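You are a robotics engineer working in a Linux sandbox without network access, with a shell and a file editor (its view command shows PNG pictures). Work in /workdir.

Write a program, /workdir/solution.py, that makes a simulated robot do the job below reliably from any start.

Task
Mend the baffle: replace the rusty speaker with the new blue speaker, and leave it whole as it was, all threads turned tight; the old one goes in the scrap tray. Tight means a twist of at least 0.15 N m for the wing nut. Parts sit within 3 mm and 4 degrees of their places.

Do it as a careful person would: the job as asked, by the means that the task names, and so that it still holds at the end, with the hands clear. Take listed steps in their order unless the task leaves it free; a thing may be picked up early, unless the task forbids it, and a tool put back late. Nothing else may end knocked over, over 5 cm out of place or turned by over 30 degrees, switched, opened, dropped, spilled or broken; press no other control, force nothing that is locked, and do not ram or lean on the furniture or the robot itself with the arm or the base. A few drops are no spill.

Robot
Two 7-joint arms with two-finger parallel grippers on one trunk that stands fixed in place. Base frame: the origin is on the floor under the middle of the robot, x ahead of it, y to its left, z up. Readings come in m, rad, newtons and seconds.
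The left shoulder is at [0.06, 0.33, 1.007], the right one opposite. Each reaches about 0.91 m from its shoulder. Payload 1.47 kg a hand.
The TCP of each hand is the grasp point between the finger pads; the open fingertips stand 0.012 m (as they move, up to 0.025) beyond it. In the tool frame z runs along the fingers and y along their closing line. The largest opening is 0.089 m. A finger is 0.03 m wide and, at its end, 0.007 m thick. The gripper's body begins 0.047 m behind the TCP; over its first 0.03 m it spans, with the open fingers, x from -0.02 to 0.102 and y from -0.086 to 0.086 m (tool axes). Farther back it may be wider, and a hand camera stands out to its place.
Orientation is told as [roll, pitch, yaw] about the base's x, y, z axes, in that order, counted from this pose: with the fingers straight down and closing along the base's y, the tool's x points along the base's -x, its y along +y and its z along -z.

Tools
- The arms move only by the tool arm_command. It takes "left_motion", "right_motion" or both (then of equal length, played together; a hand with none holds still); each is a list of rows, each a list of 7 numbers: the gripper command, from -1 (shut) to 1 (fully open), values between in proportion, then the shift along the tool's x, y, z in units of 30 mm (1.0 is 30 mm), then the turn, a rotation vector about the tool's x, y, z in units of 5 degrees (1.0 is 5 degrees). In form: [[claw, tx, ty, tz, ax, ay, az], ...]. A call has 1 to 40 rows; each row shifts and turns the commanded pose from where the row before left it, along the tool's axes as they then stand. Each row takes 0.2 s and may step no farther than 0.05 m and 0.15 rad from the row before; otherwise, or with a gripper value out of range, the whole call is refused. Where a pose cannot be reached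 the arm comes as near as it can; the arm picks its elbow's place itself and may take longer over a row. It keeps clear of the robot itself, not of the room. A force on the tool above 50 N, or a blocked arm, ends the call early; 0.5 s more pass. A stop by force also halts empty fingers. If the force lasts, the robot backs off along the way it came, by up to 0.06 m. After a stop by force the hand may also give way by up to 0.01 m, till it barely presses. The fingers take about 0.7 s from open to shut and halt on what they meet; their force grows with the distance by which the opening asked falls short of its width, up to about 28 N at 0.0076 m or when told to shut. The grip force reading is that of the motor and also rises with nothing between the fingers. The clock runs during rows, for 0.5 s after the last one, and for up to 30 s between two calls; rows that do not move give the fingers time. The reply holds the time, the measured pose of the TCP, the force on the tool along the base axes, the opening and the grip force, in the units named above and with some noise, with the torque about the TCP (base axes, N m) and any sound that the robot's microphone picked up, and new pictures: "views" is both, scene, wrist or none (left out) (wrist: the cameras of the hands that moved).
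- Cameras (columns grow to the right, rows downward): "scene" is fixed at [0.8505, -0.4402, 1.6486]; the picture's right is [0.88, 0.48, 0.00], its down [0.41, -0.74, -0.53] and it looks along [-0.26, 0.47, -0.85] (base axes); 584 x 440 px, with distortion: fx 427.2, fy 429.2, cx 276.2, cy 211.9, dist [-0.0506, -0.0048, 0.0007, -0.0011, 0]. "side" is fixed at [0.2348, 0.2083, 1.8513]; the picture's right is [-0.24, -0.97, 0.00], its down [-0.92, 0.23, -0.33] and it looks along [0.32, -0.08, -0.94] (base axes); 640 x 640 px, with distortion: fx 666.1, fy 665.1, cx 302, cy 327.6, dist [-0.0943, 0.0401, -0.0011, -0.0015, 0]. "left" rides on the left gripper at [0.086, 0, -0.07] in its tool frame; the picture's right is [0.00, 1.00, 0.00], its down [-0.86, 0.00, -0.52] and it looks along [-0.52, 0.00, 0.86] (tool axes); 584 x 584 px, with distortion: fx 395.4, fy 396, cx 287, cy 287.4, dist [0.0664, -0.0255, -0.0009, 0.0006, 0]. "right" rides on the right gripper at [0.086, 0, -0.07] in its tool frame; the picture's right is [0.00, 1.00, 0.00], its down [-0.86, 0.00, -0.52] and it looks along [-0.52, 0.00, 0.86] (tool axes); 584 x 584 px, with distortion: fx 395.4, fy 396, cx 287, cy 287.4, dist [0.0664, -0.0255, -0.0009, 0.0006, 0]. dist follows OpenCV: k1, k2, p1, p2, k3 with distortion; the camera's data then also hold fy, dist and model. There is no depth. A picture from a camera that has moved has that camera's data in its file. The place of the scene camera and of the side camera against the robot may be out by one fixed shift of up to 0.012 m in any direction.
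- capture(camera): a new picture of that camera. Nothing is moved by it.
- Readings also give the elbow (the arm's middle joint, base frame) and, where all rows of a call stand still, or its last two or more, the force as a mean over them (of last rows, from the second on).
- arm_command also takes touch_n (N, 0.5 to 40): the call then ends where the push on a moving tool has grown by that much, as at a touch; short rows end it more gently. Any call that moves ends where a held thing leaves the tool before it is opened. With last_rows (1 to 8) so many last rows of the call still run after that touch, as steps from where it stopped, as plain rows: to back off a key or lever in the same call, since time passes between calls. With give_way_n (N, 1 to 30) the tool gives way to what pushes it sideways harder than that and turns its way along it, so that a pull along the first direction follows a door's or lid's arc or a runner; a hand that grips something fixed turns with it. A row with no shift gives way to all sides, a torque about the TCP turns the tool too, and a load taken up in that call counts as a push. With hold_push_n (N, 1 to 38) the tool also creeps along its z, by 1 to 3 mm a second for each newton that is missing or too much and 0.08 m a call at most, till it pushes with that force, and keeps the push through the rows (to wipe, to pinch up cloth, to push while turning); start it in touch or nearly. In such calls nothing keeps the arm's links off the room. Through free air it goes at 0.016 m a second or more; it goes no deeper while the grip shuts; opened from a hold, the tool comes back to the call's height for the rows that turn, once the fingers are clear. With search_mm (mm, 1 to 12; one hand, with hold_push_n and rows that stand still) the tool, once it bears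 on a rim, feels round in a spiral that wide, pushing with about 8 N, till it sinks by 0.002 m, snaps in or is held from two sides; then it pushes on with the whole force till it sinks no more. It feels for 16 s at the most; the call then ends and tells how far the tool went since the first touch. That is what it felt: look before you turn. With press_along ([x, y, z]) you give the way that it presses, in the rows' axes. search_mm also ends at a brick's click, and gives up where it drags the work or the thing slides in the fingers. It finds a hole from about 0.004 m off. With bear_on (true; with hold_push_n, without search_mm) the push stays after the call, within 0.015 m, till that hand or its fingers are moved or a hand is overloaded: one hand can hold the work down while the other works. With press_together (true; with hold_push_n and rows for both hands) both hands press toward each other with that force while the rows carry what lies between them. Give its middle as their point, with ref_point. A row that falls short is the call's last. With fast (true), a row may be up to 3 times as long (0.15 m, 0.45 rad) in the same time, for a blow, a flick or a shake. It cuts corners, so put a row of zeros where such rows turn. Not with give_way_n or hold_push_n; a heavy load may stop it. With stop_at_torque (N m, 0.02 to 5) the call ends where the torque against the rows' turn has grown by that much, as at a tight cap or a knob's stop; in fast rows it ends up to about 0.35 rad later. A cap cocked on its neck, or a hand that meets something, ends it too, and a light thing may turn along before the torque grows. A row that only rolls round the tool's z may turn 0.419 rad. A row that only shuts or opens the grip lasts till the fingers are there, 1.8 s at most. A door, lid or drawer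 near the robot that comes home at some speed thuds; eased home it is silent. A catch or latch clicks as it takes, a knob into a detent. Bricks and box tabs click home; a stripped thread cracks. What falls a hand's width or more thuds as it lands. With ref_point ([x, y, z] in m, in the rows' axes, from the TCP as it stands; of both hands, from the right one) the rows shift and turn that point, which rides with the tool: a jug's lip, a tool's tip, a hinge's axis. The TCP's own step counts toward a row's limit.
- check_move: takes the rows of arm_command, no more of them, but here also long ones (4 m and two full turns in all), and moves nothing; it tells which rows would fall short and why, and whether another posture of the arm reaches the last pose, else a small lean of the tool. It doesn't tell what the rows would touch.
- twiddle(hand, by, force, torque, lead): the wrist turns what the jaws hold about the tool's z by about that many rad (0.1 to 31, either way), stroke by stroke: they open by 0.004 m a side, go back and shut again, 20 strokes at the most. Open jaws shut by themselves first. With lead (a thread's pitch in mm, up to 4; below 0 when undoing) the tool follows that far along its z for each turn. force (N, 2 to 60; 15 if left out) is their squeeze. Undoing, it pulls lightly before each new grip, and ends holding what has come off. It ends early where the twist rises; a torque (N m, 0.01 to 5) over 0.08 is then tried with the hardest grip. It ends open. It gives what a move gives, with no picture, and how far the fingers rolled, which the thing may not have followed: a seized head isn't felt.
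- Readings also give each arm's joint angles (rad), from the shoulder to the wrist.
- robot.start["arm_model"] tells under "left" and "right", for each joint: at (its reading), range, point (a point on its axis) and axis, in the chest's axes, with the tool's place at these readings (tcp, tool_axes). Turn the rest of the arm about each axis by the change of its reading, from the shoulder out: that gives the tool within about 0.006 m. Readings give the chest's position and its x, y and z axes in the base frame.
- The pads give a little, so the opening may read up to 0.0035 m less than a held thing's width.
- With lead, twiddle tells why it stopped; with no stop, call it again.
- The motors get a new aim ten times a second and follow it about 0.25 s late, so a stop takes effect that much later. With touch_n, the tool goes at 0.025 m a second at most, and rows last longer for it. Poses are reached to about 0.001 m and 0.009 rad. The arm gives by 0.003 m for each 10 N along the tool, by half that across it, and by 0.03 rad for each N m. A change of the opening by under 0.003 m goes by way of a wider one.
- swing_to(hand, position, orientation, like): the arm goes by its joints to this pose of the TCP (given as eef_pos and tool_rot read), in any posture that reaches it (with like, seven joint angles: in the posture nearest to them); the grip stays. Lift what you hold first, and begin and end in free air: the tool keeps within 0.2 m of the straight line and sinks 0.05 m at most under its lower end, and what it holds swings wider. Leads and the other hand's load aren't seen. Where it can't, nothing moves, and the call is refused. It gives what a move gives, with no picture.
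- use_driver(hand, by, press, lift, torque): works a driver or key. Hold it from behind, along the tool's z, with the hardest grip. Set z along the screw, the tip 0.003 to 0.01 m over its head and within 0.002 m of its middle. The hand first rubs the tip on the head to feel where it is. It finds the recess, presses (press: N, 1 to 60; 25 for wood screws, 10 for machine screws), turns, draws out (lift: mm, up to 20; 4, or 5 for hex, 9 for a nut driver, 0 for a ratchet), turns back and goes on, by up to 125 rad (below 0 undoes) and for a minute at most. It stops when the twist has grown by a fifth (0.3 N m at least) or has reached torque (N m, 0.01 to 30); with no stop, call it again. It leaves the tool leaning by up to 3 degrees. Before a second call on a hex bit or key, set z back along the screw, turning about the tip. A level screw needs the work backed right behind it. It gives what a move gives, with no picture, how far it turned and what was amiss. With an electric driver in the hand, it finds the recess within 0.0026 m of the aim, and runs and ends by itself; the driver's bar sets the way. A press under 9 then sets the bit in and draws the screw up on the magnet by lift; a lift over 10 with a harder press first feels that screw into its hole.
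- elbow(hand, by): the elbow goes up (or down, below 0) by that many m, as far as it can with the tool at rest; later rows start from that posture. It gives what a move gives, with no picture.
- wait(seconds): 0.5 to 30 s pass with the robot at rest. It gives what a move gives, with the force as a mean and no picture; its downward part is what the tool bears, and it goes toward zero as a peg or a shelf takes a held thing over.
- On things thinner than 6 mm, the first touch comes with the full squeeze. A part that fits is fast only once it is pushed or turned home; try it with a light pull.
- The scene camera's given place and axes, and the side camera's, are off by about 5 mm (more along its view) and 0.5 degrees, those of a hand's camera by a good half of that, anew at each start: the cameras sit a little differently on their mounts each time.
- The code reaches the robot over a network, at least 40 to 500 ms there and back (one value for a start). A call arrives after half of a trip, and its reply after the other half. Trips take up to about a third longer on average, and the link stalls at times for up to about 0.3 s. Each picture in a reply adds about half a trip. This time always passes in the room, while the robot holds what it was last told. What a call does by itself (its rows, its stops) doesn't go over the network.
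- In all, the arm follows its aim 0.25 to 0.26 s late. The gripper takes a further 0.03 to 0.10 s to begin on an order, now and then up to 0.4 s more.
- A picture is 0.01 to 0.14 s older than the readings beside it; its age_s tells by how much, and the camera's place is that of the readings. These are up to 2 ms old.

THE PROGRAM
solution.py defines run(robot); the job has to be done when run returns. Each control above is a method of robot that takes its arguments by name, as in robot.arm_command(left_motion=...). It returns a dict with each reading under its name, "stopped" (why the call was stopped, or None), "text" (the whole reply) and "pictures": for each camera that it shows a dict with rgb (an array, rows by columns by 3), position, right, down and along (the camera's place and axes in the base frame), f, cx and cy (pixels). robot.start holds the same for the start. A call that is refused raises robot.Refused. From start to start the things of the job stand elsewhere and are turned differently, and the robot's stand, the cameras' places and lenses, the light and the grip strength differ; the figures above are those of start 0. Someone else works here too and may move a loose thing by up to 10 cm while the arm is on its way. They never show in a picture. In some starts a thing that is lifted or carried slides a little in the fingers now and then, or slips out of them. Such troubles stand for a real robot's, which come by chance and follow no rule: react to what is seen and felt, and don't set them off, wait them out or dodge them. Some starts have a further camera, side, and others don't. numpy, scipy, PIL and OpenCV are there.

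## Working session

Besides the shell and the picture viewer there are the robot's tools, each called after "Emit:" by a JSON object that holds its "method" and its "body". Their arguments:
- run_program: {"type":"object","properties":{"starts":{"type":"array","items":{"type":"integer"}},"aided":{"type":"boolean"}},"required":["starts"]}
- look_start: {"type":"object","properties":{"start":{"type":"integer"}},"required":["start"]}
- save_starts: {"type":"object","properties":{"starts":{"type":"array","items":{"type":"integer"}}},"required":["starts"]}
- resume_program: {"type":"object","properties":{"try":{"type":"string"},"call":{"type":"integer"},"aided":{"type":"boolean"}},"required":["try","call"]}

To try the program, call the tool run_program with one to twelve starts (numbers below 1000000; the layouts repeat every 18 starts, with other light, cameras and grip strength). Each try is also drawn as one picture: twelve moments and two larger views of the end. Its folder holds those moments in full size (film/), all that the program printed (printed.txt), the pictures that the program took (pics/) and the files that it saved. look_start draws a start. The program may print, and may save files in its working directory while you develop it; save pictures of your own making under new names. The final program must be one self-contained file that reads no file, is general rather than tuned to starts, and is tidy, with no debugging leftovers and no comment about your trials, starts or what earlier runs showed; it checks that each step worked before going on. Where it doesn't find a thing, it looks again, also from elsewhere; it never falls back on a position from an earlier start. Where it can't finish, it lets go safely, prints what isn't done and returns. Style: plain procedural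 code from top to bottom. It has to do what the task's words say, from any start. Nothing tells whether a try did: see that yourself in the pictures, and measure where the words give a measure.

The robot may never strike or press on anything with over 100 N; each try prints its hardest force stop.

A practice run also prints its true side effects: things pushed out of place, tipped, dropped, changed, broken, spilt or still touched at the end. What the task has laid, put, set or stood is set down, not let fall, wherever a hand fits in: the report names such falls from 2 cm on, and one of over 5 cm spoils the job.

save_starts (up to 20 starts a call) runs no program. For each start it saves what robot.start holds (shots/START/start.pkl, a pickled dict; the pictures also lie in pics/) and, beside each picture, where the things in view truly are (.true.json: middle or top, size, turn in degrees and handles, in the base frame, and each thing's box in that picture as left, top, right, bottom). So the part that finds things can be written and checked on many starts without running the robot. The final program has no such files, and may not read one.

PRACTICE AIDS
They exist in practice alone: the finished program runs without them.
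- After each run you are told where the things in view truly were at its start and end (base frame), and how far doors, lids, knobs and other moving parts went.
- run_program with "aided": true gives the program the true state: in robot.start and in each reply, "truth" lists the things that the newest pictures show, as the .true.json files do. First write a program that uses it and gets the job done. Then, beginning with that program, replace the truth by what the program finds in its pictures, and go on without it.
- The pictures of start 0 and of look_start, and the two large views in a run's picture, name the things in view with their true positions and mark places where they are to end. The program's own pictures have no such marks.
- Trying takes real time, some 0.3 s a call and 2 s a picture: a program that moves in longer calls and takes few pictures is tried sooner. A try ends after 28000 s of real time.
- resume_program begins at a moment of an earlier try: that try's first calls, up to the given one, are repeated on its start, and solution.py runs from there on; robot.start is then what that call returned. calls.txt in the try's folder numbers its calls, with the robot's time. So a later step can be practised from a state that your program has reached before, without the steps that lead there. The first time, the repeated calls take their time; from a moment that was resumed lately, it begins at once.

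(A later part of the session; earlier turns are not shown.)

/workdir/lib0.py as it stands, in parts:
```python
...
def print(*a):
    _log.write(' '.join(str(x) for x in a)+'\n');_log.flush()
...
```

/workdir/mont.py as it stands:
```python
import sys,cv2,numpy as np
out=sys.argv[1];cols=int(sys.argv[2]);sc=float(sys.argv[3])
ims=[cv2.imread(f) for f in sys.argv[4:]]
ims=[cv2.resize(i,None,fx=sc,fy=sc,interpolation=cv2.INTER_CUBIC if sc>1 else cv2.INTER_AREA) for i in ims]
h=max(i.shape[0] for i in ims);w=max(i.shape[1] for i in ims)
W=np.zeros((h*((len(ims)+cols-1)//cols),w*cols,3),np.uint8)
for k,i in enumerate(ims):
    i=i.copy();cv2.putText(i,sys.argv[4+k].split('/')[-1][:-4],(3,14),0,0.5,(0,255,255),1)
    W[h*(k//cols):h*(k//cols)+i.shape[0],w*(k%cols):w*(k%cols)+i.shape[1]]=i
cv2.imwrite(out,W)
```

View /tmp/m1.png

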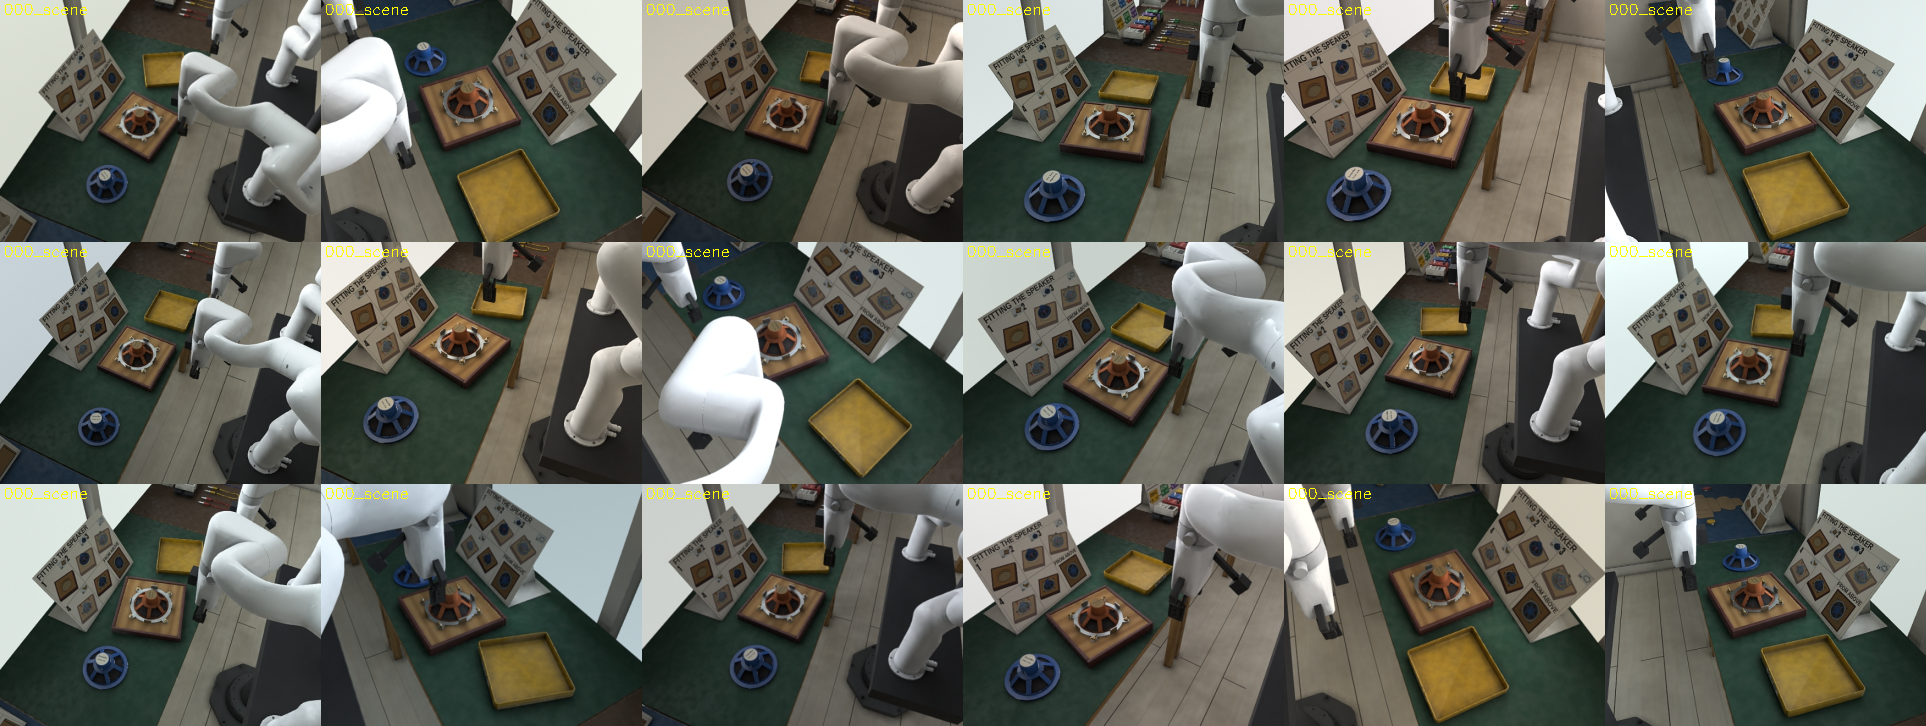

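```bash
cd /workdir && python3 mont.py /tmp/m1.png 8 0.42 $(for i in $(seq 0 31); do echo shots/$i/pics/000_left.png; done); cat runs/007_start0/log.txt | grep -n "held\|stop" | head; grep -n "held\|stop" runs/007_start9/log.txt runs/007_start10/log.txt | cut -c1-260
```

```text
39:down t109 p 599.4 309.2 796.0 yaw -1.80 F 0.2 -0.3 0.5 T 0.04 0.00 0.00 op 11.7 gf 28 stopped in row 6 (left hand): the force on the tool changed by as much as was asked; the commanded pose now lies on the row's line, as far along as th
70:down t198 p 690.2 287.7 796.7 yaw -1.80 F -0.3 0.4 0.8 T -0.03 -0.03 0.00 op 11.6 gf 28 stopped in row 6 (left hand): the force on the tool changed by as much as was asked; the commanded pose now lies on the row's line, as far along as th
101:down t288 p 643.1 84.9 797.3 yaw 1.35 F -0.4 -0.5 0.4 T 0.03 -0.03 -0.01 op 11.7 gf 28 stopped in row 7 (left hand): the force on the tool changed by as much as was asked; the commanded pose now lies on the row's line, as far along as th
132:down t376 p 552.6 106.8 795.4 yaw 1.35 F -0.1 -0.3 0.7 T 0.00 0.01 0.01 op 11.9 gf 28 stopped in row 7 (left hand): the force on the tool changed by as much as was asked; the commanded pose now lies on the row's line, as far along as th
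152:down t410 p 532.2 737.1 772.7 yaw 1.34 F -0.2 -0.4 -2.0 T 0.06 0.06 -0.03 op 2.7 gf 26 stopped in row 12 (left hand): the force on the tool changed by as much as was asked; the commanded pose now lies on the row's line, as far along as t
168:go t434 p 619.6 201.6 930.8 yaw 2.91 F 0.2 1.0 -0.2 T -0.16 0.04 0.02 op 0.2 gf 20 stopped in row 2 (left hand): the held thing left the tool; the commanded pose is now the measured one
185:probe t473 p 518.2 219.5 808.9 yaw 1.34 F -1.8 2.1 5.4 T -0.01 0.00 -0.05 op 0.0 gf 22 stopped in row 2 (left hand): the force on the tool changed by as much as was asked; the commanded pose now lies on the row's line, as far along as th
189:probe t477 p 493.6 224.4 794.5 yaw 1.34 F -0.2 -0.6 -0.1 T -0.03 0.00 -0.01 op 0.0 gf 23 stopped in row 6 (left hand): the force on the tool changed by as much as was asked; the commanded pose now lies on the row's line, as far along as th
192:go t480 p 620.7 199.8 830.1 yaw 1.33 F -3.2 1.1 4.5 T 0.01 0.08 -0.05 op 0.0 gf 22 stops so far: 1, the hardest at 50 N stopped in row 1 (left hand): the force on the tool passed its limit at 50 N (the readings are from after the stop); the commanded pose is now the mea
193:probe t481 p 620.6 199.9 830.1 yaw 1.33 F -0.4 0.5 1.1 T -0.01 0.00 0.00 op 0.0 gf 23 stops so far: 1, the hardest at 50 N stopped in row 2 (left hand): the force on the tool changed by as much as was asked; the commanded pose now lies on the row's line, as far along as th
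runs/007_start9/log.txt:39:down t108 p 582.4 259.8 796.6 yaw -1.60 F 0.9 -0.8 0.5 T -0.03 0.04 -0.01 op 11.6 gf 28 stopped in row 6 (left hand): the force on the tool changed by as much as was asked; the commanded pose now lies on the row's line, as far along 
runs/007_start9/log.txt:55:half t153 p 696.7 221.3 811.9 yaw 2.50 F 0.4 -1.1 0.0 T 0.07 0.01 0.00 op 8.0 gf 0 stopped in row 4 (left hand): the held thing left the tool; the commanded pose is now the measured one
runs/007_start9/log.txt:73:down t197 p 676.9 256.7 796.2 yaw -1.60 F -0.5 0.0 0.4 T 0.01 -0.02 0.00 op 11.5 gf 28 stopped in row 7 (left hand): the force on the tool changed by as much as was asked; the commanded pose now lies on the row's line, as far along a
runs/007_start9/log.txt:104:down t288 p 669.6 48.4 795.4 yaw 1.54 F -0.3 -0.2 0.5 T 0.01 0.00 0.00 op 11.7 gf 28 stopped in row 7 (left hand): the force on the tool changed by as much as was asked; the commanded pose now lies on the row's line, as far along as
runs/007_start9/log.txt:135:down t376 p 575.3 52.1 795.9 yaw 1.53 F -0.2 0.4 0.4 T -0.01 -0.02 0.00 op 11.7 gf 28 stopped in row 7 (left hand): the force on the tool changed by as much as was asked; the commanded pose now lies on the row's line, as far along a
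runs/007_start9/log.txt:155:down t408 p 672.1 717.1 770.2 yaw 3.11 F 0.2 0.6 -0.5 T 0.06 -0.01 0.01 op 2.8 gf 25 stopped in row 13 (left hand): the force on the tool changed by as much as was asked; the commanded pose now lies on the row's line, as far along a
runs/007_start9/log.txt:173:down t445 p 670.7 632.8 823.2 yaw 2.84 F 1.3 -0.5 -2.3 T 0.05 -0.10 0.02 op 52.2 gf 28 stopped in row 11 (left hand): the force on the tool changed by as much as was asked; the commanded pose now lies on the row's line, as far along
runs/007_start9/log.txt:188:probe t474 p 520.9 158.1 794.5 yaw 1.53 F 0.5 -0.4 1.0 T 0.00 0.01 -0.01 op 0.1 gf 23 stopped in row 7 (left hand): the force on the tool changed by as much as was asked; the commanded pose now lies on the row's line, as far along a
runs/007_start9/log.txt:192:probe t479 p 495.1 158.1 798.4 yaw 1.54 F -0.9 0.6 0.4 T -0.01 0.01 -0.01 op 0.1 gf 22 stopped in row 5 (left hand): the force on the tool changed by as much as was asked; the commanded pose now lies on the row's line, as far along 
runs/007_start9/log.txt:196:probe t486 p 625.7 153.9 776.5 yaw 1.53 F 1.1 -0.2 0.3 T 0.02 -0.01 0.03 op 0.1 gf 22 stopped in row 17 (left hand): the force on the tool changed by as much as was asked; the commanded pose now lies on the row's line, as far along 
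runs/007_start10/log.txt:39:down t107 p 477.1 253.0 796.5 yaw -1.68 F 0.0 0.0 1.0 T 0.00 0.03 0.01 op 11.6 gf 28 stopped in row 7 (left hand): the force on the tool changed by as much as was asked; the commanded pose now lies on the row's line, as far along as
runs/007_start10/log.txt:70:down t194 p 569.7 242.0 795.1 yaw -1.68 F 0.5 0.7 0.3 T -0.03 0.03 -0.04 op 11.5 gf 28 stopped in row 6 (left hand): the force on the tool changed by as much as was asked; the commanded pose now lies on the row's line, as far along 
runs/007_start10/log.txt:101:down t282 p 550.6 36.0 796.3 yaw 1.47 F 0.4 -0.1 0.3 T 0.00 0.00 0.05 op 11.6 gf 28 stopped in row 6 (left hand): the force on the tool changed by as much as was asked; the commanded pose now lies on the row's line, as far along as
runs/007_start10/log.txt:132:down t368 p 455.6 45.2 795.8 yaw 1.47 F -0.1 -0.7 -0.1 T 0.00 -0.01 -0.03 op 11.4 gf 27 stopped in row 7 (left hand): the force on the tool changed by as much as was asked; the commanded pose now lies on the row's line, as far alon
runs/007_start10/log.txt:152:down t401 p 437.5 690.8 769.8 yaw 1.47 F -0.8 -0.1 -1.1 T 0.01 0.06 -0.03 op 2.7 gf 25 stopped in row 14 (left hand): the force on the tool changed by as much as was asked; the commanded pose now lies on the row's line, as far alon
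runs/007_start10/log.txt:170:down t431 p 539.7 -179.6 819.1 yaw 2.31 F 1.6 -0.6 -3.2 T 0.01 -0.02 -0.03 op 52.0 gf 28 stopped in row 9 (left hand): the force on the tool changed by as much as was asked; the commanded pose now lies on the row's line, as far alo
runs/007_start10/log.txt:186:probe t459 p 409.1 155.0 794.4 yaw 1.46 F 0.7 -0.1 0.2 T -0.01 0.00 0.02 op 0.0 gf 22 stopped in row 7 (left hand): the force on the tool changed by as much as was asked; the commanded pose now lies on the row's line, as far along 
runs/007_start10/log.txt:190:probe t463 p 382.3 157.9 798.5 yaw 1.46 F -0.1 -0.6 0.2 T -0.03 -0.03 0.00 op 0.0 gf 22 stopped in row 5 (left hand): the force on the tool changed by as much as was asked; the commanded pose now lies on the row's line, as far alon
runs/007_start10/log.txt:194:probe t470 p 513.4 144.4 776.4 yaw 1.46 F -0.6 -0.3 0.4 T -0.02 0.00 0.02 op 0.0 gf 23 stopped in row 17 (left hand): the force on the tool changed by as much as was asked; the commanded pose now lies on the row's line, as far alon
```

View /tmp/m1.png

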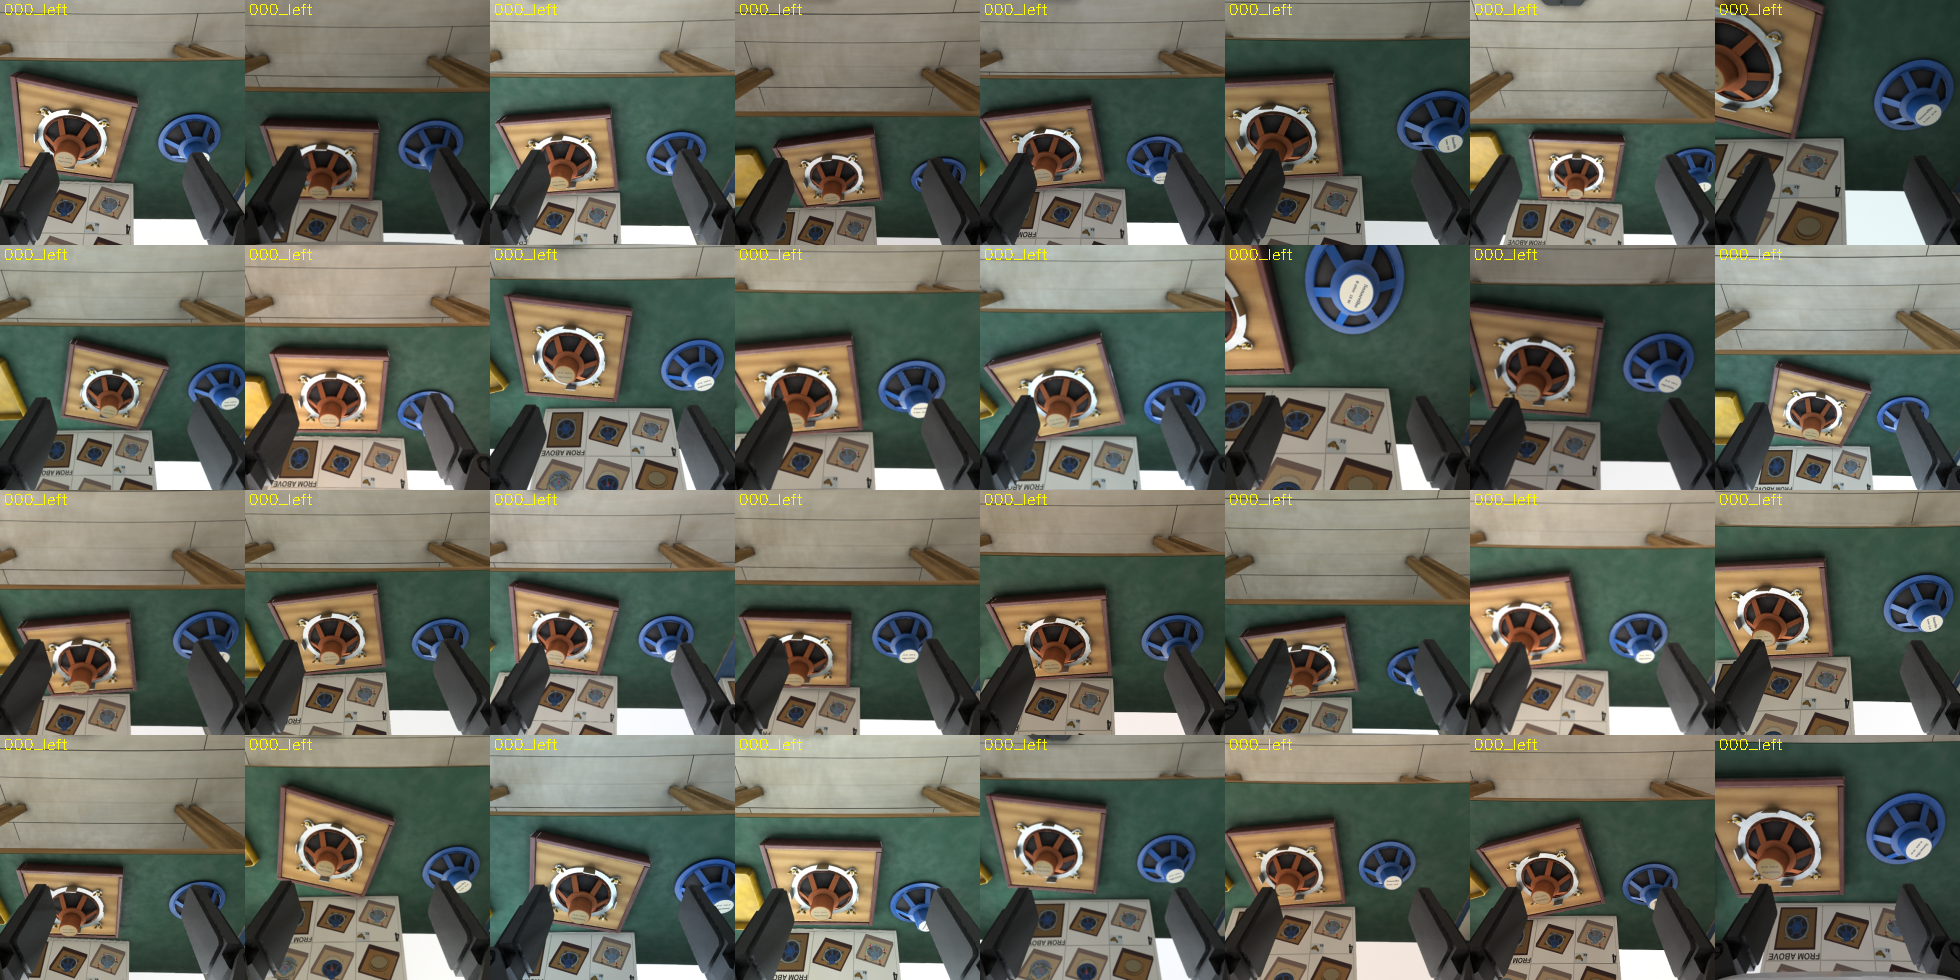

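```bash
mkdir -p /workdir/dev && cd /workdir/dev && cat > data.py <<'EOF'
import pickle,json,glob,numpy as np,cv2
def start(i):
    s=pickle.load(open(f'/workdir/shots/{i}/start.pkl','rb'));th={}
    for f in glob.glob(f'/workdir/shots/{i}/pics/*.true.json'):
        for t in json.load(open(f))['things']:
            th.setdefault(t['name'],{})[tuple(t.get('centre',t.get('top')))]=t
    return s,{k:list(v.values()) for k,v in th.items()}
def shot(run,name):
    d=pickle.load(open(f'/workdir/runs/{run}/{name}.pkl','rb'));th={}
    for t in d['r'].get('truth',[]):th.setdefault(t['name'],[]).append(t)
    return d['pic'],d['last'],th
def proj(pic,P):
    q=(np.asarray(P)-pic['position'])@np.array([pic['right'],pic['down'],pic['along']]).T
    x,y=q[...,0]/q[...,2],q[...,1]/q[...,2];k1,k2,p1,p2,k3=pic['dist'];r2=x*x+y*y
    g=1+k1*r2+k2*r2*r2+k3*r2**3
    return np.stack([pic['f']*(x*g+2*p1*x*y+p2*(r2+2*x*x))+pic['cx'],pic['fy']*(y*g+p1*(r2+2*y*y)+2*p2*x*y)+pic['cy']],-1)
EOF
cat > col.py <<'EOF'
from data import *
import matplotlib
EOF
python3 col.py; cat > col.py <<'EOF'
from data import *
def R2(a):return np.array([[np.cos(a),-np.sin(a)],[np.sin(a),np.cos(a)]])
res={}
for i in range(36):
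    s,th=start(i)
    b=th['baffle board'][0];c=np.array(b['centre'][:2]);B=R2(np.radians(b['yaw']+90))
    a=np.linspace(0,2*np.pi,40,endpoint=False);u=np.c_[np.cos(a),np.sin(a)];sq=u/np.abs(u).max(1)[:,None]
    bl=np.array(th['blue speaker'][0]['centre'][:2]);T=th['scrap tray'][0]
    S={'wood':(c+0.113*sq@B.T,0.77),'frame':(c+0.131*sq@B.T,0.774),'blue':(bl+0.077*u,0.747),'bluelabel':(bl+0.019*u,0.821),'rustlabel':(c+0.019*u,0.845),'mat':(bl+0.11*u,0.74),'tray':(T['centre'][:2]+0.06*u,0.744),'ring':(c+0.079*u,0.775),'rust':(c+0.034*u,0.815)}
    for cam,p in s['pictures'].items():
        for k,(xy,z) in S.items():
            uv=proj(p,np.c_[xy,np.full(len(xy),z)]).round().astype(int);H,W=p['rgb'].shape[:2]
            ok=(uv[:,0]>=0)&(uv[:,0]<W)&(uv[:,1]>=0)&(uv[:,1]<H)
            if ok.mean()<0.8:continue
            px=p['rgb'][uv[ok,1],uv[ok,0]].astype(float)
            m=np.median(px,0)
            if np.median(np.abs(px-m).max(1))>25:continue
            hsv=cv2.cvtColor((m/255).astype(np.float32)[None,None],cv2.COLOR_RGB2HSV)[0,0]
            if hsv[1]<0.12 and k not in('ring','bluelabel'):continue
            res.setdefault((k,'hand' if cam in('left','right') else 'fix'),[]).append([*m,(hsv[0]+60)%360-60,hsv[1]*100,hsv[2]*255])
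for k in sorted(res):
    v=np.array(res[k]);print(k,len(v));
    for q in (0,5,50,95,100):print('    ',q,np.percentile(v,q,axis=0).round(0))
EOF
python3 col.py
```

```text
Traceback (most recent call last):
  File "/workdir/dev/col.py", line 2, in <module>
    import matplotlib
ModuleNotFoundError: No module named 'matplotlib'
Traceback (most recent call last):
  File "/workdir/dev/col.py", line 8, in <module>
    bl=np.array(th['blue speaker'][0]['centre'][:2]);T=th['scrap tray'][0]
                                                       ~~^^^^^^^^^^^^^^
KeyError: 'scrap tray'
```

```bash
cd /workdir/dev && python3 - <<'EOF'
import re
s=open('data.py').read()
s=s.replace("""    for f in glob.glob(f'/workdir/shots/{i}/pics/*.true.json'):""","""    for f in glob.glob(f'/workdir/shots/{i}/pics/*.true.json')+glob.glob(f'/workdir/shots/{i%18}/pics/*.true.json'):""")
open('data.py','w').write(s)
EOF
python3 col.py
```

```text
('blue', 'fix') 47
     0 [ 20.  31.  30. 166.  27.  31.]
     5 [ 26.  37.  41. 190.  32.  42.]
     50 [ 41.  62.  94. 218.  51.  94.]
     95 [ 67.  83. 116. 222.  66. 116.]
     100 [ 76.  93. 128. 227.  68. 128.]
('blue', 'hand') 18
     0 [ 50.  70. 111. 217.  45. 111.]
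     5 [ 50.  70. 114. 218.  45. 114.]
     50 [ 72. 100. 150. 220.  52. 150.]
     95 [ 85. 119. 185. 222.  58. 185.]
     100 [101. 130. 189. 222.  59. 189.]
('bluelabel', 'fix') 31
     0 [32. 42. 63. 39.  1. 63.]
     5 [112. 116. 113.  43.   3. 116.]
     50 [157. 152. 146.  65.   6. 158.]
     95 [185. 182. 170. 206.  17. 186.]
     100 [190. 189. 173. 270.  49. 190.]
('bluelabel', 'hand') 31
     0 [37. 35. 32.  0.  0. 37.]
     5 [39. 40. 38.  5.  1. 40.]
     50 [177. 180. 166.  60.   7. 180.]
     95 [236. 232. 222. 203.  14. 236.]
     100 [255. 255. 239. 210.  16. 255.]
('frame', 'fix') 52
     0 [28. 25. 21.  0. 19. 38.]
     5 [39. 32. 27.  1. 22. 43.]
     50 [75. 55. 51. 11. 31. 75.]
     95 [94. 73. 68. 74. 41. 94.]
     100 [107.  82.  77. 141.  45. 107.]
('frame', 'hand') 31
     0 [80. 58. 56. -3. 16. 80.]
     5 [86. 63. 63. -1. 18. 86.]
     50 [114.  87.  84.   3.  25. 114.]
     95 [140. 106. 104.   9.  36. 140.]
     100 [150. 108. 108.  17.  37. 150.]
('mat', 'fix') 67
     0 [ 22.  34.  29. 126.  23.  34.]
     5 [ 30.  44.  37. 133.  26.  44.]
     50 [ 36.  53.  44. 152.  32.  53.]
     95 [ 44.  61.  53. 163.  37.  61.]
     100 [ 46.  66.  55. 169.  38.  66.]
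('mat', 'hand') 31
     0 [ 36.  56.  48. 133.  22.  56.]
     5 [ 40.  58.  51. 136.  24.  58.]
     50 [ 54.  76.  64. 153.  30.  76.]
     95 [ 70.  94.  82. 163.  35.  94.]
     100 [ 72.  97.  86. 165.  35.  97.]
('ring', 'fix') 32
     0 [76. 54. 37. 27.  3. 76.]
     5 [85. 80. 71. 33.  3. 85.]
     50 [145. 150. 152. 170.   6. 152.]
     95 [169. 180. 184. 203.  17. 186.]
     100 [179. 188. 188. 205.  52. 188.]
('ring', 'hand') 15
     0 [ 64.  61.  63. -40.   2.  64.]
     5 [74. 70. 67.  9.  2. 74.]
     50 [214. 221. 214. 193.   7. 221.]
     95 [245. 253. 254. 203.  11. 254.]
     100 [251. 254. 254. 207.  12. 254.]
('rust', 'fix') 38
     0 [50. 28. 15. 13. 43. 50.]
     5 [58. 29. 20. 16. 51. 58.]
     50 [85. 49. 33. 20. 60. 85.]
     95 [104.  64.  44.  23.  71. 104.]
     100 [111.  70.  48.  27.  74. 111.]
('rust', 'hand') 4
     0 [92. 52. 34. 18. 55. 92.]
     5 [94. 52. 35. 18. 56. 94.]
     50 [114.  64.  40.  19.  62. 114.]
     95 [137.  84.  60.  20.  66. 137.]
     100 [140.  86.  63.  20.  67. 140.]
('rustlabel', 'fix') 64
     0 [70. 36. 17. 21. 31. 70.]
     5 [81. 46. 27. 23. 34. 81.]
     50 [113.  92.  66.  35.  41. 113.]
     95 [135. 112.  80.  40.  67. 135.]
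     100 [158. 131.  98.  44.  76. 158.]
('rustlabel', 'hand') 42
     0 [40. 37. 34. 30. 12. 40.]
     5 [67. 72. 68. 32. 17. 76.]
     50 [170. 146. 108.  39.  34. 170.]
     95 [203. 178. 143.  45.  43. 203.]
     100 [224. 199. 158. 201.  44. 224.]
('tray', 'fix') 66
     0 [94. 75. 32. 36. 49. 94.]
     5 [127. 101.  40.  40.  55. 127.]
     50 [145. 117.  48.  42.  66. 145.]
     95 [165. 131.  67.  45.  73. 165.]
     100 [169. 138.  74.  47.  77. 169.]
('tray', 'hand') 36
     0 [150. 122.  56.  38.  43. 150.]
     5 [160. 138.  67.  40.  48. 160.]
     50 [198. 168.  88.  43.  56. 198.]
     95 [235. 205. 114.  48.  63. 235.]
     100 [247. 208. 118.  60.  66. 247.]
('wood', 'fix') 70
     0 [72. 50. 42. 16. 25. 72.]
     5 [98. 74. 52. 28. 42. 98.]
     50 [125.  96.  64.  32.  48. 125.]
     95 [143. 111.  75.  35.  54. 143.]
     100 [156. 122.  83.  38.  55. 156.]
('wood', 'hand') 45
     0 [130. 103.  67.  31.  37. 130.]
     5 [132. 104.  71.  32.  41. 132.]
     50 [176. 142.  94.  34.  46. 176.]
     95 [207. 167. 113.  40.  52. 207.]
     100 [220. 177. 122.  42.  53. 220.]
```

```bash
cd /workdir/dev && cat > see.py <<'EOF'
import cv2
import numpy as np
from scipy.optimize import least_squares
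from scipy.spatial.transform import Rotation

UP = np.array([0.0, 0.0, 1.0])
mount = {}


def spin(angle):
    return Rotation.from_rotvec([0, 0, angle]).as_matrix()


def camera_of(view, fix=None):
    fix = mount.get(view['name'], np.zeros(6)) if fix is None else fix
    axes = np.array([view['right'], view['down'], view['along']])
    return np.array(view['position']) + fix[:3] @ axes, Rotation.from_rotvec(fix[3:]).as_matrix() @ axes


def project(view, points, fix=None):
    place, axes = camera_of(view, fix)
    q = (points - place) @ axes.T
    depth = np.maximum(q[..., 2], 1e-6)
    x, y = np.clip(q[..., 0] / depth, -1.3, 1.3), np.clip(q[..., 1] / depth, -1.3, 1.3)
    k1, k2, p1, p2, k3 = view.get('dist', [0] * 5)
    r2 = x * x + y * y
    gain = 1 + r2 * (k1 + r2 * (k2 + r2 * k3))
    u = view['f'] * (x * gain + 2 * p1 * x * y + p2 * (r2 + 2 * x * x)) + view['cx']
    v = view.get('fy', view['f']) * (y * gain + p1 * (r2 + 2 * y * y) + 2 * p2 * x * y) + view['cy']
    return np.stack([u, v], -1)


def sample(image, uv):
    return cv2.remap(image, uv.astype(np.float32), None, cv2.INTER_LINEAR)


def trace(view, image, points, outward, reach):
    uv = project(view, points)
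    along = project(view, points + 1e-4 * outward[1]) - uv
    normal = np.c_[along[:, 1], -along[:, 0]] / (np.linalg.norm(along, axis=1)[:, None] + 1e-12)
    normal *= np.sign(((project(view, points + 1e-4 * outward[0]) - uv) * normal).sum(1))[:, None]
    steps = np.arange(-reach - 2, reach + 2.1, 0.5)
    line = uv[:, None] + steps[:, None] * normal[:, None]
    profile = sample(image, line)
    fall = profile[:, :-4] - profile[:, 4:]
    k = fall[:, 2:-2].argmax(1) + 2
    rows = np.arange(len(k))
    a, b, c = fall[rows, k - 1], fall[rows, k], fall[rows, k + 1]
    shift = steps[k + 2] + 0.25 * (a - c) / np.minimum(a - 2 * b + c, -1e-6)
    good = (sample(np.ones_like(image), line).min(1) > 0.99) & (b >= a) & (b >= c)
    return uv + shift[:, None] * normal, normal, b * good
EOF
cat > cal.py <<'EOF'
from see import *
from data import shot
import sys
def views(run,names):
    out=[]
    for n in names:
        p,l,th=shot(run,n);p['name']='left';p['img']=p['rgb'].astype(np.float32);p['th']=th;p['last']=l;out.append(p)
    return out
def frame_edges(view,x,half,zlo,zhi):
    s=np.linspace(-0.115,0.115,47);P=[];O=[];T=[];cam=camera_of(view)[0]
    for k in range(4):
        R=spin(x[2]+k*np.pi/2);c=np.array([x[0],x[1],0])
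        inside=(cam-c)@R[:,0]<half
        P.append(c+half*R[:,0]+s[:,None]*R[:,1]+UP*(zlo if inside else zhi));O.append(np.tile(R[:,0],(47,1)));T.append(np.tile(R[:,1],(47,1)))
    return np.concatenate(P),(np.concatenate(O),np.concatenate(T))
def calib(vs,verbose=True,feat=lambda im:im[...,1]-im[...,2]):
    b=vs[0]['th']['baffle board'][0]
    x=np.r_[b['centre'][:2],np.radians(b['yaw']+90),0.125,0.774,np.zeros(6)];mount['left']=np.zeros(6)
    for reach in (14,6,3,3):
        obs=[]
        for v in vs:
            P,o=frame_edges(v,x,x[3],0.77,x[4]);uv,n,s=trace(v,cv2.GaussianBlur(feat(v['img']),(0,0),0.7),P,o,reach)
            obs.append((uv,n,s>0.4*np.percentile(s,80)))
        def res(x):
            return np.concatenate([((project(v,frame_edges(v,x,x[3],0.77,x[4])[0],x[5:])-uv)*n).sum(1)[ok] for v,(uv,n,ok) in zip(vs,obs)]+[x[5:8]/0.01,x[8:]/0.02])
        r=least_squares(res,x,loss='cauchy',f_scale=0.5 if reach<10 else 2,x_scale=0.001);x=r.x;mount['left']=x[5:]
    if verbose:print('pose',(x[:2]*1000).round(2),np.degrees(x[2]).round(2),'true',b['centre'][:2],b['yaw']+90,'half',(x[3:5]*1000).round(2),'mount',(x[5:]*1000).round(2),'res',np.median(abs(r.fun)).round(2),len(r.fun))
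    return x
if __name__=='__main__':
  for run in ('007_start0','007_start9','007_start10'):
    for names in (['v%d'%i for i in range(8)],['v%d'%i for i in range(4)],['v%d'%i for i in range(4,8)],['w%d'%i for i in range(4)],['x%d'%i for i in range(4)],['y%d'%i for i in range(8)]):
        calib(views(run,names))
    calib(views(run,['v%d'%i for i in range(8)]),feat=lambda im:im[...,1])
EOF
python3 cal.py; cat ../runs/007_start9/printed.txt | head -40
```

```text
pose [621.22 197.19] -18.51 true [0.621, 0.197] -13.0 half [   124.34 -34462.49] mount [ 10.81  -0.33  -1.37   0.6   46.05 -84.68] res 0.15 1305
pose [621.28 197.24] -13.06 true [0.621, 0.197] -13.0 half [ 1.0469000e+02 -2.5292316e+05] mount [-0.6  -6.26 43.38  0.57 -3.63 -3.14] res 0.14 595
pose [621.27 197.27] -12.96 true [0.621, 0.197] -13.0 half [   124.05 -32609.83] mount [-0.68 -0.79 -1.1   0.41 -4.81 -2.14] res 0.13 632
pose [621.22 197.25] -13.4 true [0.621, 0.197] -13.0 half [ 1.14200000e+02 -1.16112134e+08] mount [ 0.18 -4.02 21.42  1.73 -1.   -8.2 ] res 0.2 646
pose [619.75 198.06] -13.15 true [0.62, 0.197] -13.0 half [1.4741000e+02 2.1788222e+11] mount [  0.13   6.07 -54.6   -0.88  -2.06  -5.15] res 0.19 697
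pose [622.09 198.04] -14.81 true [0.622, 0.198] -13.0 half [1.24520000e+02 2.79908045e+13] mount [  2.57  -0.99  -1.98   1.74  10.59 -30.47] res 0.19 1068
pose [621.4  197.14] -18.26 true [0.621, 0.197] -13.0 half [  124.04 11748.59] mount [ 10.22  -0.44  -0.97   0.62  43.59 -80.9 ] res 0.16 1262
pose [625.02 154.34] -0.09 true [0.626, 0.154] -2.0 half [1.24650000e+02 4.29213367e+07] mount [  0.41   0.66  -2.74   4.52 -16.5   23.45] res 0.18 1291
pose [625.1  154.36] -1.47 true [0.626, 0.154] -2.0 half [ 123.15 7019.14] mount [ 3.62  1.05  0.85  2.45 -2.76  3.17] res 0.14 673
pose [625.01 154.34] -1.73 true [0.626, 0.154] -2.0 half [ 1.232500e+02 -2.598813e+05] mount [ 3.98  1.08 -0.15  2.83 -0.76 -0.71] res 0.16 618
pose [624.83 154.42] -1.72 true [0.626, 0.154] -2.0 half [ 1.2315000e+02 -1.8611406e+05] mount [ 3.76  1.05  0.67  2.64 -1.85  0.39] res 0.12 675
pose [624.74 154.34] -1.84 true [0.626, 0.154] -2.0 half [1.15500000e+02 2.35858643e+06] mount [ 3.8  -1.4  18.07  2.86 -0.61 -0.71] res 0.13 652
pose [624.9 154.3] 4.37 true [0.626, 0.154] -2.0 half [ 124.74 8540.5 ] mount [ -8.53   1.14  -2.93   4.   -56.44  91.56] res 0.21 1078
pose [625.2  154.32] 0.59 true [0.626, 0.154] -2.0 half [ 1.2416000e+02 -1.5035415e+06] mount [ -0.87   0.42  -1.98   5.16 -22.4   33.75] res 0.15 1258
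pose [512.31 144.43] -6.42 true [0.513, 0.144] -6.0 half [  125.01 -8359.98] mount [ 0.16 -4.67  3.61  4.81  6.66 -3.24] res 0.2 1290
pose [512.27 144.23] -13.84 true [0.513, 0.144] -6.0 half [   116.88 -98163.63] mount [  14.83   -5.56   22.36    4.05   74.94 -113.56] res 0.13 671
pose [512.29 144.51] -3.7 true [0.513, 0.144] -6.0 half [1.3109000e+02 3.9846787e+09] mount [ -5.25  -4.21  -7.49   3.48 -16.46  37.52] res 0.14 633
pose [512.56 144.29] -3.85 true [0.513, 0.144] -6.0 half [1.2302000e+02 4.2965025e+07] mount [ -4.39  -4.94   8.     4.38 -14.57  34.36] res 0.15 675
pose [511.99 144.2 ] -18.17 true [0.512, 0.144] -6.0 half [1.34620000e+02 2.50662081e+13] mount [  26.96    0.35  -16.24    3.68  115.78 -180.02] res 0.12 682
pose [511.79 144.34] -3.09 true [0.512, 0.144] -6.0 half [1.2476000e+02 1.6999946e+06] mount [ -6.1   -4.31   4.18   4.09 -22.    45.09] res 0.21 1068
pose [512.49 144.4 ] -6.53 true [0.513, 0.144] -6.0 half [1.2468000e+02 1.3012854e+05] mount [ 0.5  -4.91  4.03  5.57  8.   -4.9 ] res 0.18 1272
```

```bash
cd /workdir/dev && cat >> see.py <<'EOF'


def solve(misfit, start, guess, spread, scale):
    x = np.array(start, float)
    for _ in range(4):
        r = misfit(x)
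        jac = np.stack([(misfit(x + 1e-6 * e) - r) / 1e-6 for e in np.eye(len(x))], 1)
        weight = 1 / (1 + (r / scale) ** 2)
        x -= np.linalg.solve(jac.T @ (weight[:, None] * jac) + np.diag(spread ** -2.0),
                             jac.T @ (weight * r) + (x - guess) / spread ** 2)
    return x
EOF
cat > cal.py <<'EOF'
from see import *
from data import shot
import sys
np.set_printoptions(suppress=True,linewidth=200)
def views(run,names):
    out=[]
    for n in names:
        p,l,th=shot(run,n);p['name']='left';p['img']=p['rgb'].astype(np.float32);p['th']=th;p['last']=l;out.append(p)
    return out
def frame_edges(view,x,half,zlo,zhi,x0):
    s=np.linspace(-0.115,0.115,47);P=[];O=[];T=[];cam=camera_of(view)[0]
    for k in range(4):
        R=spin(x[2]+k*np.pi/2);c=np.array([x[0],x[1],0])
        inside=(cam-[x0[0],x0[1],0])@spin(x0[2]+k*np.pi/2)[:,0]<0.125
        P.append(c+half*R[:,0]+s[:,None]*R[:,1]+UP*(zlo if inside else zhi));O.append(np.tile(R[:,0],(47,1)));T.append(np.tile(R[:,1],(47,1)))
    return np.concatenate(P),(np.concatenate(O),np.concatenate(T))
def calib(vs,verbose=True,feat=lambda im:im[...,1]-im[...,2],hs=0.01):
    b=[v for v in vs if 'baffle board' in v['th']][0]['th']['baffle board'][0]
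    x=np.r_[b['centre'][:2],np.radians(b['yaw']+90),0.125,0.774,np.zeros(6)];mount['left']=np.zeros(6);g=x.copy()
    spread=np.array([1,1,1,hs,0.01,.003,.003,.003,.005,.005,.005])
    for reach in (18,8,3,3):
        obs=[];x0=x.copy()
        for v in vs:
            P,o=frame_edges(v,x,x[3],0.77,x[4],x0);uv,n,s=trace(v,cv2.GaussianBlur(feat(v['img']),(0,0),0.7),P,o,reach)
            obs.append((uv,n,s>0.4*np.percentile(s,90)))
        def res(x):
            return np.concatenate([((project(v,frame_edges(v,x,x[3],0.77,x[4],x0)[0],x[5:])-uv)*n).sum(1)[ok] for v,(uv,n,ok) in zip(vs,obs)])
        x=solve(res,x,g,spread,reach/5);mount['left']=x[5:]
    r=res(x)
    if verbose:print('pose',(x[:2]*1000).round(2),np.degrees(x[2]).round(2),'true',b['centre'][:2],b['yaw']+90,'half',(x[3:5]*1000).round(2),'mount',(x[5:]*1000).round(2),'res',np.median(abs(r)).round(2),len(r))
    return x
if __name__=='__main__':
  V=['v%d'%i for i in range(8)]
  for run in ('007_start0','007_start9','007_start10'):
    for names in (V,V[:4],V[4:],V+['n0'],V+['n0','p0','h0'],['w%d'%i for i in range(4)]+['r0','p3','h3'],['y%d'%i for i in range(8)]):
        calib(views(run,names))
    calib(views(run,V+['n0','p0','h0']),feat=lambda im:im[...,1])
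    print()
EOF
python3 cal.py; ls ../runs/002_start0 ../runs/004_start1
```

```text
pose [621.28 197.24] -13.07 true [0.621, 0.197] -13.0 half [124.37 774.  ] mount [-0.19 -0.73 -1.68  0.2  -2.59 -3.4 ] res 0.17 1300
pose [621.29 197.19] -13.03 true [0.621, 0.197] -13.0 half [123.27 774.  ] mount [-0.64 -1.08  0.84  0.28 -3.77 -2.63] res 0.14 670
pose [621.26 197.28] -13.01 true [0.621, 0.197] -13.0 half [123.61 774.  ] mount [-0.57 -0.76 -0.27  0.25 -4.32 -2.8 ] res 0.15 622
pose [621.28 197.24] -12.61 true [0.621, 0.197] -13.0 half [124.36 774.  ] mount [-1.11 -0.62 -1.68 -0.16 -6.68  3.35] res 0.17 1355
pose [621.28 197.22] -12.96 true [0.621, 0.197] -13.0 half [124.22 771.93] mount [-0.55 -0.43 -1.41 -0.79 -3.96 -1.99] res 0.18 1474
pose [621.26 197.42] -12.61 true [0.621, 0.197] -13.0 half [124.47 771.71] mount [-1.89 -0.39 -2.   -1.05 -9.3   2.57] res 0.23 833
pose [621.92 198.07] -13.05 true [0.622, 0.198] -13.0 half [124.52 774.  ] mount [-1.05 -1.01 -2.02  1.57 -5.26 -4.13] res 0.21 1060
pose [621.48 197.18] -12.86 true [0.621, 0.197] -13.0 half [123.96 771.  ] mount [-0.81 -0.64 -1.07 -0.31 -5.09 -0.3 ] res 0.18 1323

pose [625.05 154.35] -1.62 true [0.626, 0.154] -2.0 half [124.64 774.  ] mount [ 3.51  0.69 -2.68  4.59 -2.71  0.59] res 0.18 1285
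pose [625.1  154.36] -1.63 true [0.626, 0.154] -2.0 half [123.42 774.  ] mount [ 3.89  1.13  0.24  2.48 -1.5   0.75] res 0.14 667
pose [625.02 154.35] -1.66 true [0.626, 0.154] -2.0 half [123.18 774.  ] mount [ 3.82  1.11 -0.03  2.71 -1.45  0.44] res 0.15 612
pose [625.05 154.33] -1.7 true [0.626, 0.154] -2.0 half [124.52 774.  ] mount [ 3.99  1.02 -2.46  3.55 -1.07 -0.25] res 0.18 1336
pose [625.06 154.33] -1.78 true [0.626, 0.154] -2.0 half [124.73 769.61] mount [ 4.15  1.26 -2.9   2.95 -0.36 -1.3 ] res 0.21 1458
pose [624.83 154.41] -1.65 true [0.626, 0.154] -2.0 half [124.43 771.39] mount [ 3.41  1.52 -2.32  2.41 -3.23  1.42] res 0.12 839
pose [624.94 154.33] -1.64 true [0.626, 0.154] -2.0 half [124.72 774.  ] mount [ 3.64  0.88 -3.05  4.08 -2.31  2.01] res 0.23 1069
pose [625.26 154.31] -1.68 true [0.626, 0.154] -2.0 half [124.33 768.39] mount [ 3.85  0.97 -2.33  3.82 -1.56  0.27] res 0.2 1352

pose [512.3  144.42] -6.1 true [0.513, 0.144] -6.0 half [125.01 774.  ] mount [-0.52 -4.65  3.61  4.76  3.67  1.55] res 0.2 1285
pose [512.29 144.18] -6.12 true [0.513, 0.144] -6.0 half [126.45 774.  ] mount [-0.04 -4.01  0.43  4.12  4.66  1.71] res 0.16 673
pose [512.29 144.52] -6.0 true [0.513, 0.144] -6.0 half [127.31 774.  ] mount [-0.33 -4.25 -0.65  3.26  4.23  3.27] res 0.15 621
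pose [512.31 144.42] -6.36 true [0.513, 0.144] -6.0 half [124.95 774.  ] mount [ 0.24 -4.4   3.69  3.95  6.69 -2.18] res 0.2 1337
pose [512.3  144.42] -6.32 true [0.513, 0.144] -6.0 half [124.88 772.75] mount [ 0.3  -4.3   3.83  3.6   6.81 -1.65] res 0.2 1456
pose [512.49 144.25] -6.21 true [0.513, 0.144] -6.0 half [124.7  772.02] mount [ 0.32 -3.91  4.25  2.2   6.5  -0.71] res 0.19 830
pose [511.77 144.38] -5.85 true [0.512, 0.144] -6.0 half [124.75 774.  ] mount [-0.28 -4.48  4.12  4.15  3.48  3.92] res 0.22 1062
pose [512.49 144.39] -6.21 true [0.513, 0.144] -6.0 half [124.58 771.72] mount [ 0.1  -4.61  4.2   4.57  5.85  0.06] res 0.18 1406

../runs/002_start0:
a0.pkl
a0.png
a1.pkl
a1.png
a2.pkl
a2.png
a3.pkl
a3.png
a4.pkl
a4.png
a5.pkl
a5.png
a6.pkl
a6.png
a7.pkl
a7.png
calls.txt
film
film.png
pics
printed.txt
solution.py

../runs/004_start1:
calls.txt
d0.pkl
d0.png
d1.pkl
d1.png
d2.pkl
d2.png
d3.pkl
d3.png
d4.pkl
d4.png
film
film.png
pics
printed.txt
solution.py
```

```bash
cd /workdir/dev && cat > rect.py <<'EOF'
from cal import *
def ortho(v,c,yaw,z,half,px):
    s=np.arange(-half,half+px/2,px);X,Y=np.meshgrid(s,-s)
    P=np.stack([X,Y,0*X],-1)@spin(yaw).T+[c[0],c[1],z]
    return sample(v['img'],project(v,P))
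def grid(im,half,px,step=0.01):
    im=im.astype(np.uint8).copy();n=im.shape[0]
    for t in np.arange(-np.floor(half/step),np.floor(half/step)+1)*step:
        k=int(round((t+half)/px));im[k,::4]=(0,255,255);im[::4,k]=(0,255,255)
    return im
if __name__=='__main__':
    run='007_start9';V=['v%d'%i for i in range(8)]
    x=calib(views(run,V+['n0','p0']))
    ims=[]
    for n,z in (('w1',0.775),('x1',0.770),('y5',0.770),('y5',0.764)):
        ims.append(grid(ortho(views(run,[n])[0],x,x[2],z,0.14,0.0003),0.14,0.0003))
    cv2.imwrite('/tmp/m1.png',np.vstack([np.hstack(ims[:2]),np.hstack(ims[2:])])[...,::-1])
    v=views(run,['r5'])[0];t=v['th']['clamp ring'][0];print(t)
    ims=[grid(ortho(v,t['centre'],np.radians(t['yaw']),0.743,0.1,0.0002),0.1,0.0002)]
    v=views(run,['z1'])[0];t=v['th']['blue speaker'][0];print(t)
    ims+=[grid(ortho(v,t['centre'],np.radians(t['yaw']),0.746,0.1,0.0002),0.1,0.0002)]
    cv2.imwrite('/tmp/m2.png',np.hstack(ims)[...,::-1])
EOF
python3 rect.py
```

```text
pose [625.06 154.34] -1.79 true [0.626, 0.154] -2.0 half [124.67 769.24] mount [ 3.98  1.01 -2.76  3.68 -0.81 -1.69] res 0.18 1407
{'name': 'clamp ring', 'centre': [0.669, 0.632, 0.751], 'size': [0.174, 0.174, 0.022], 'yaw': -92.0, 'tilt': 0, 'foot_top_z': [0.74, 0.762]}
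{'name': 'blue speaker', 'centre': [0.701, 0.422, 0.78], 'size': [0.165, 0.165, 0.081], 'yaw': 168.0, 'tilt': 0, 'foot_top_z': [0.74, 0.821], 'handles': [[0.701, 0.422, 0.804]]}
```

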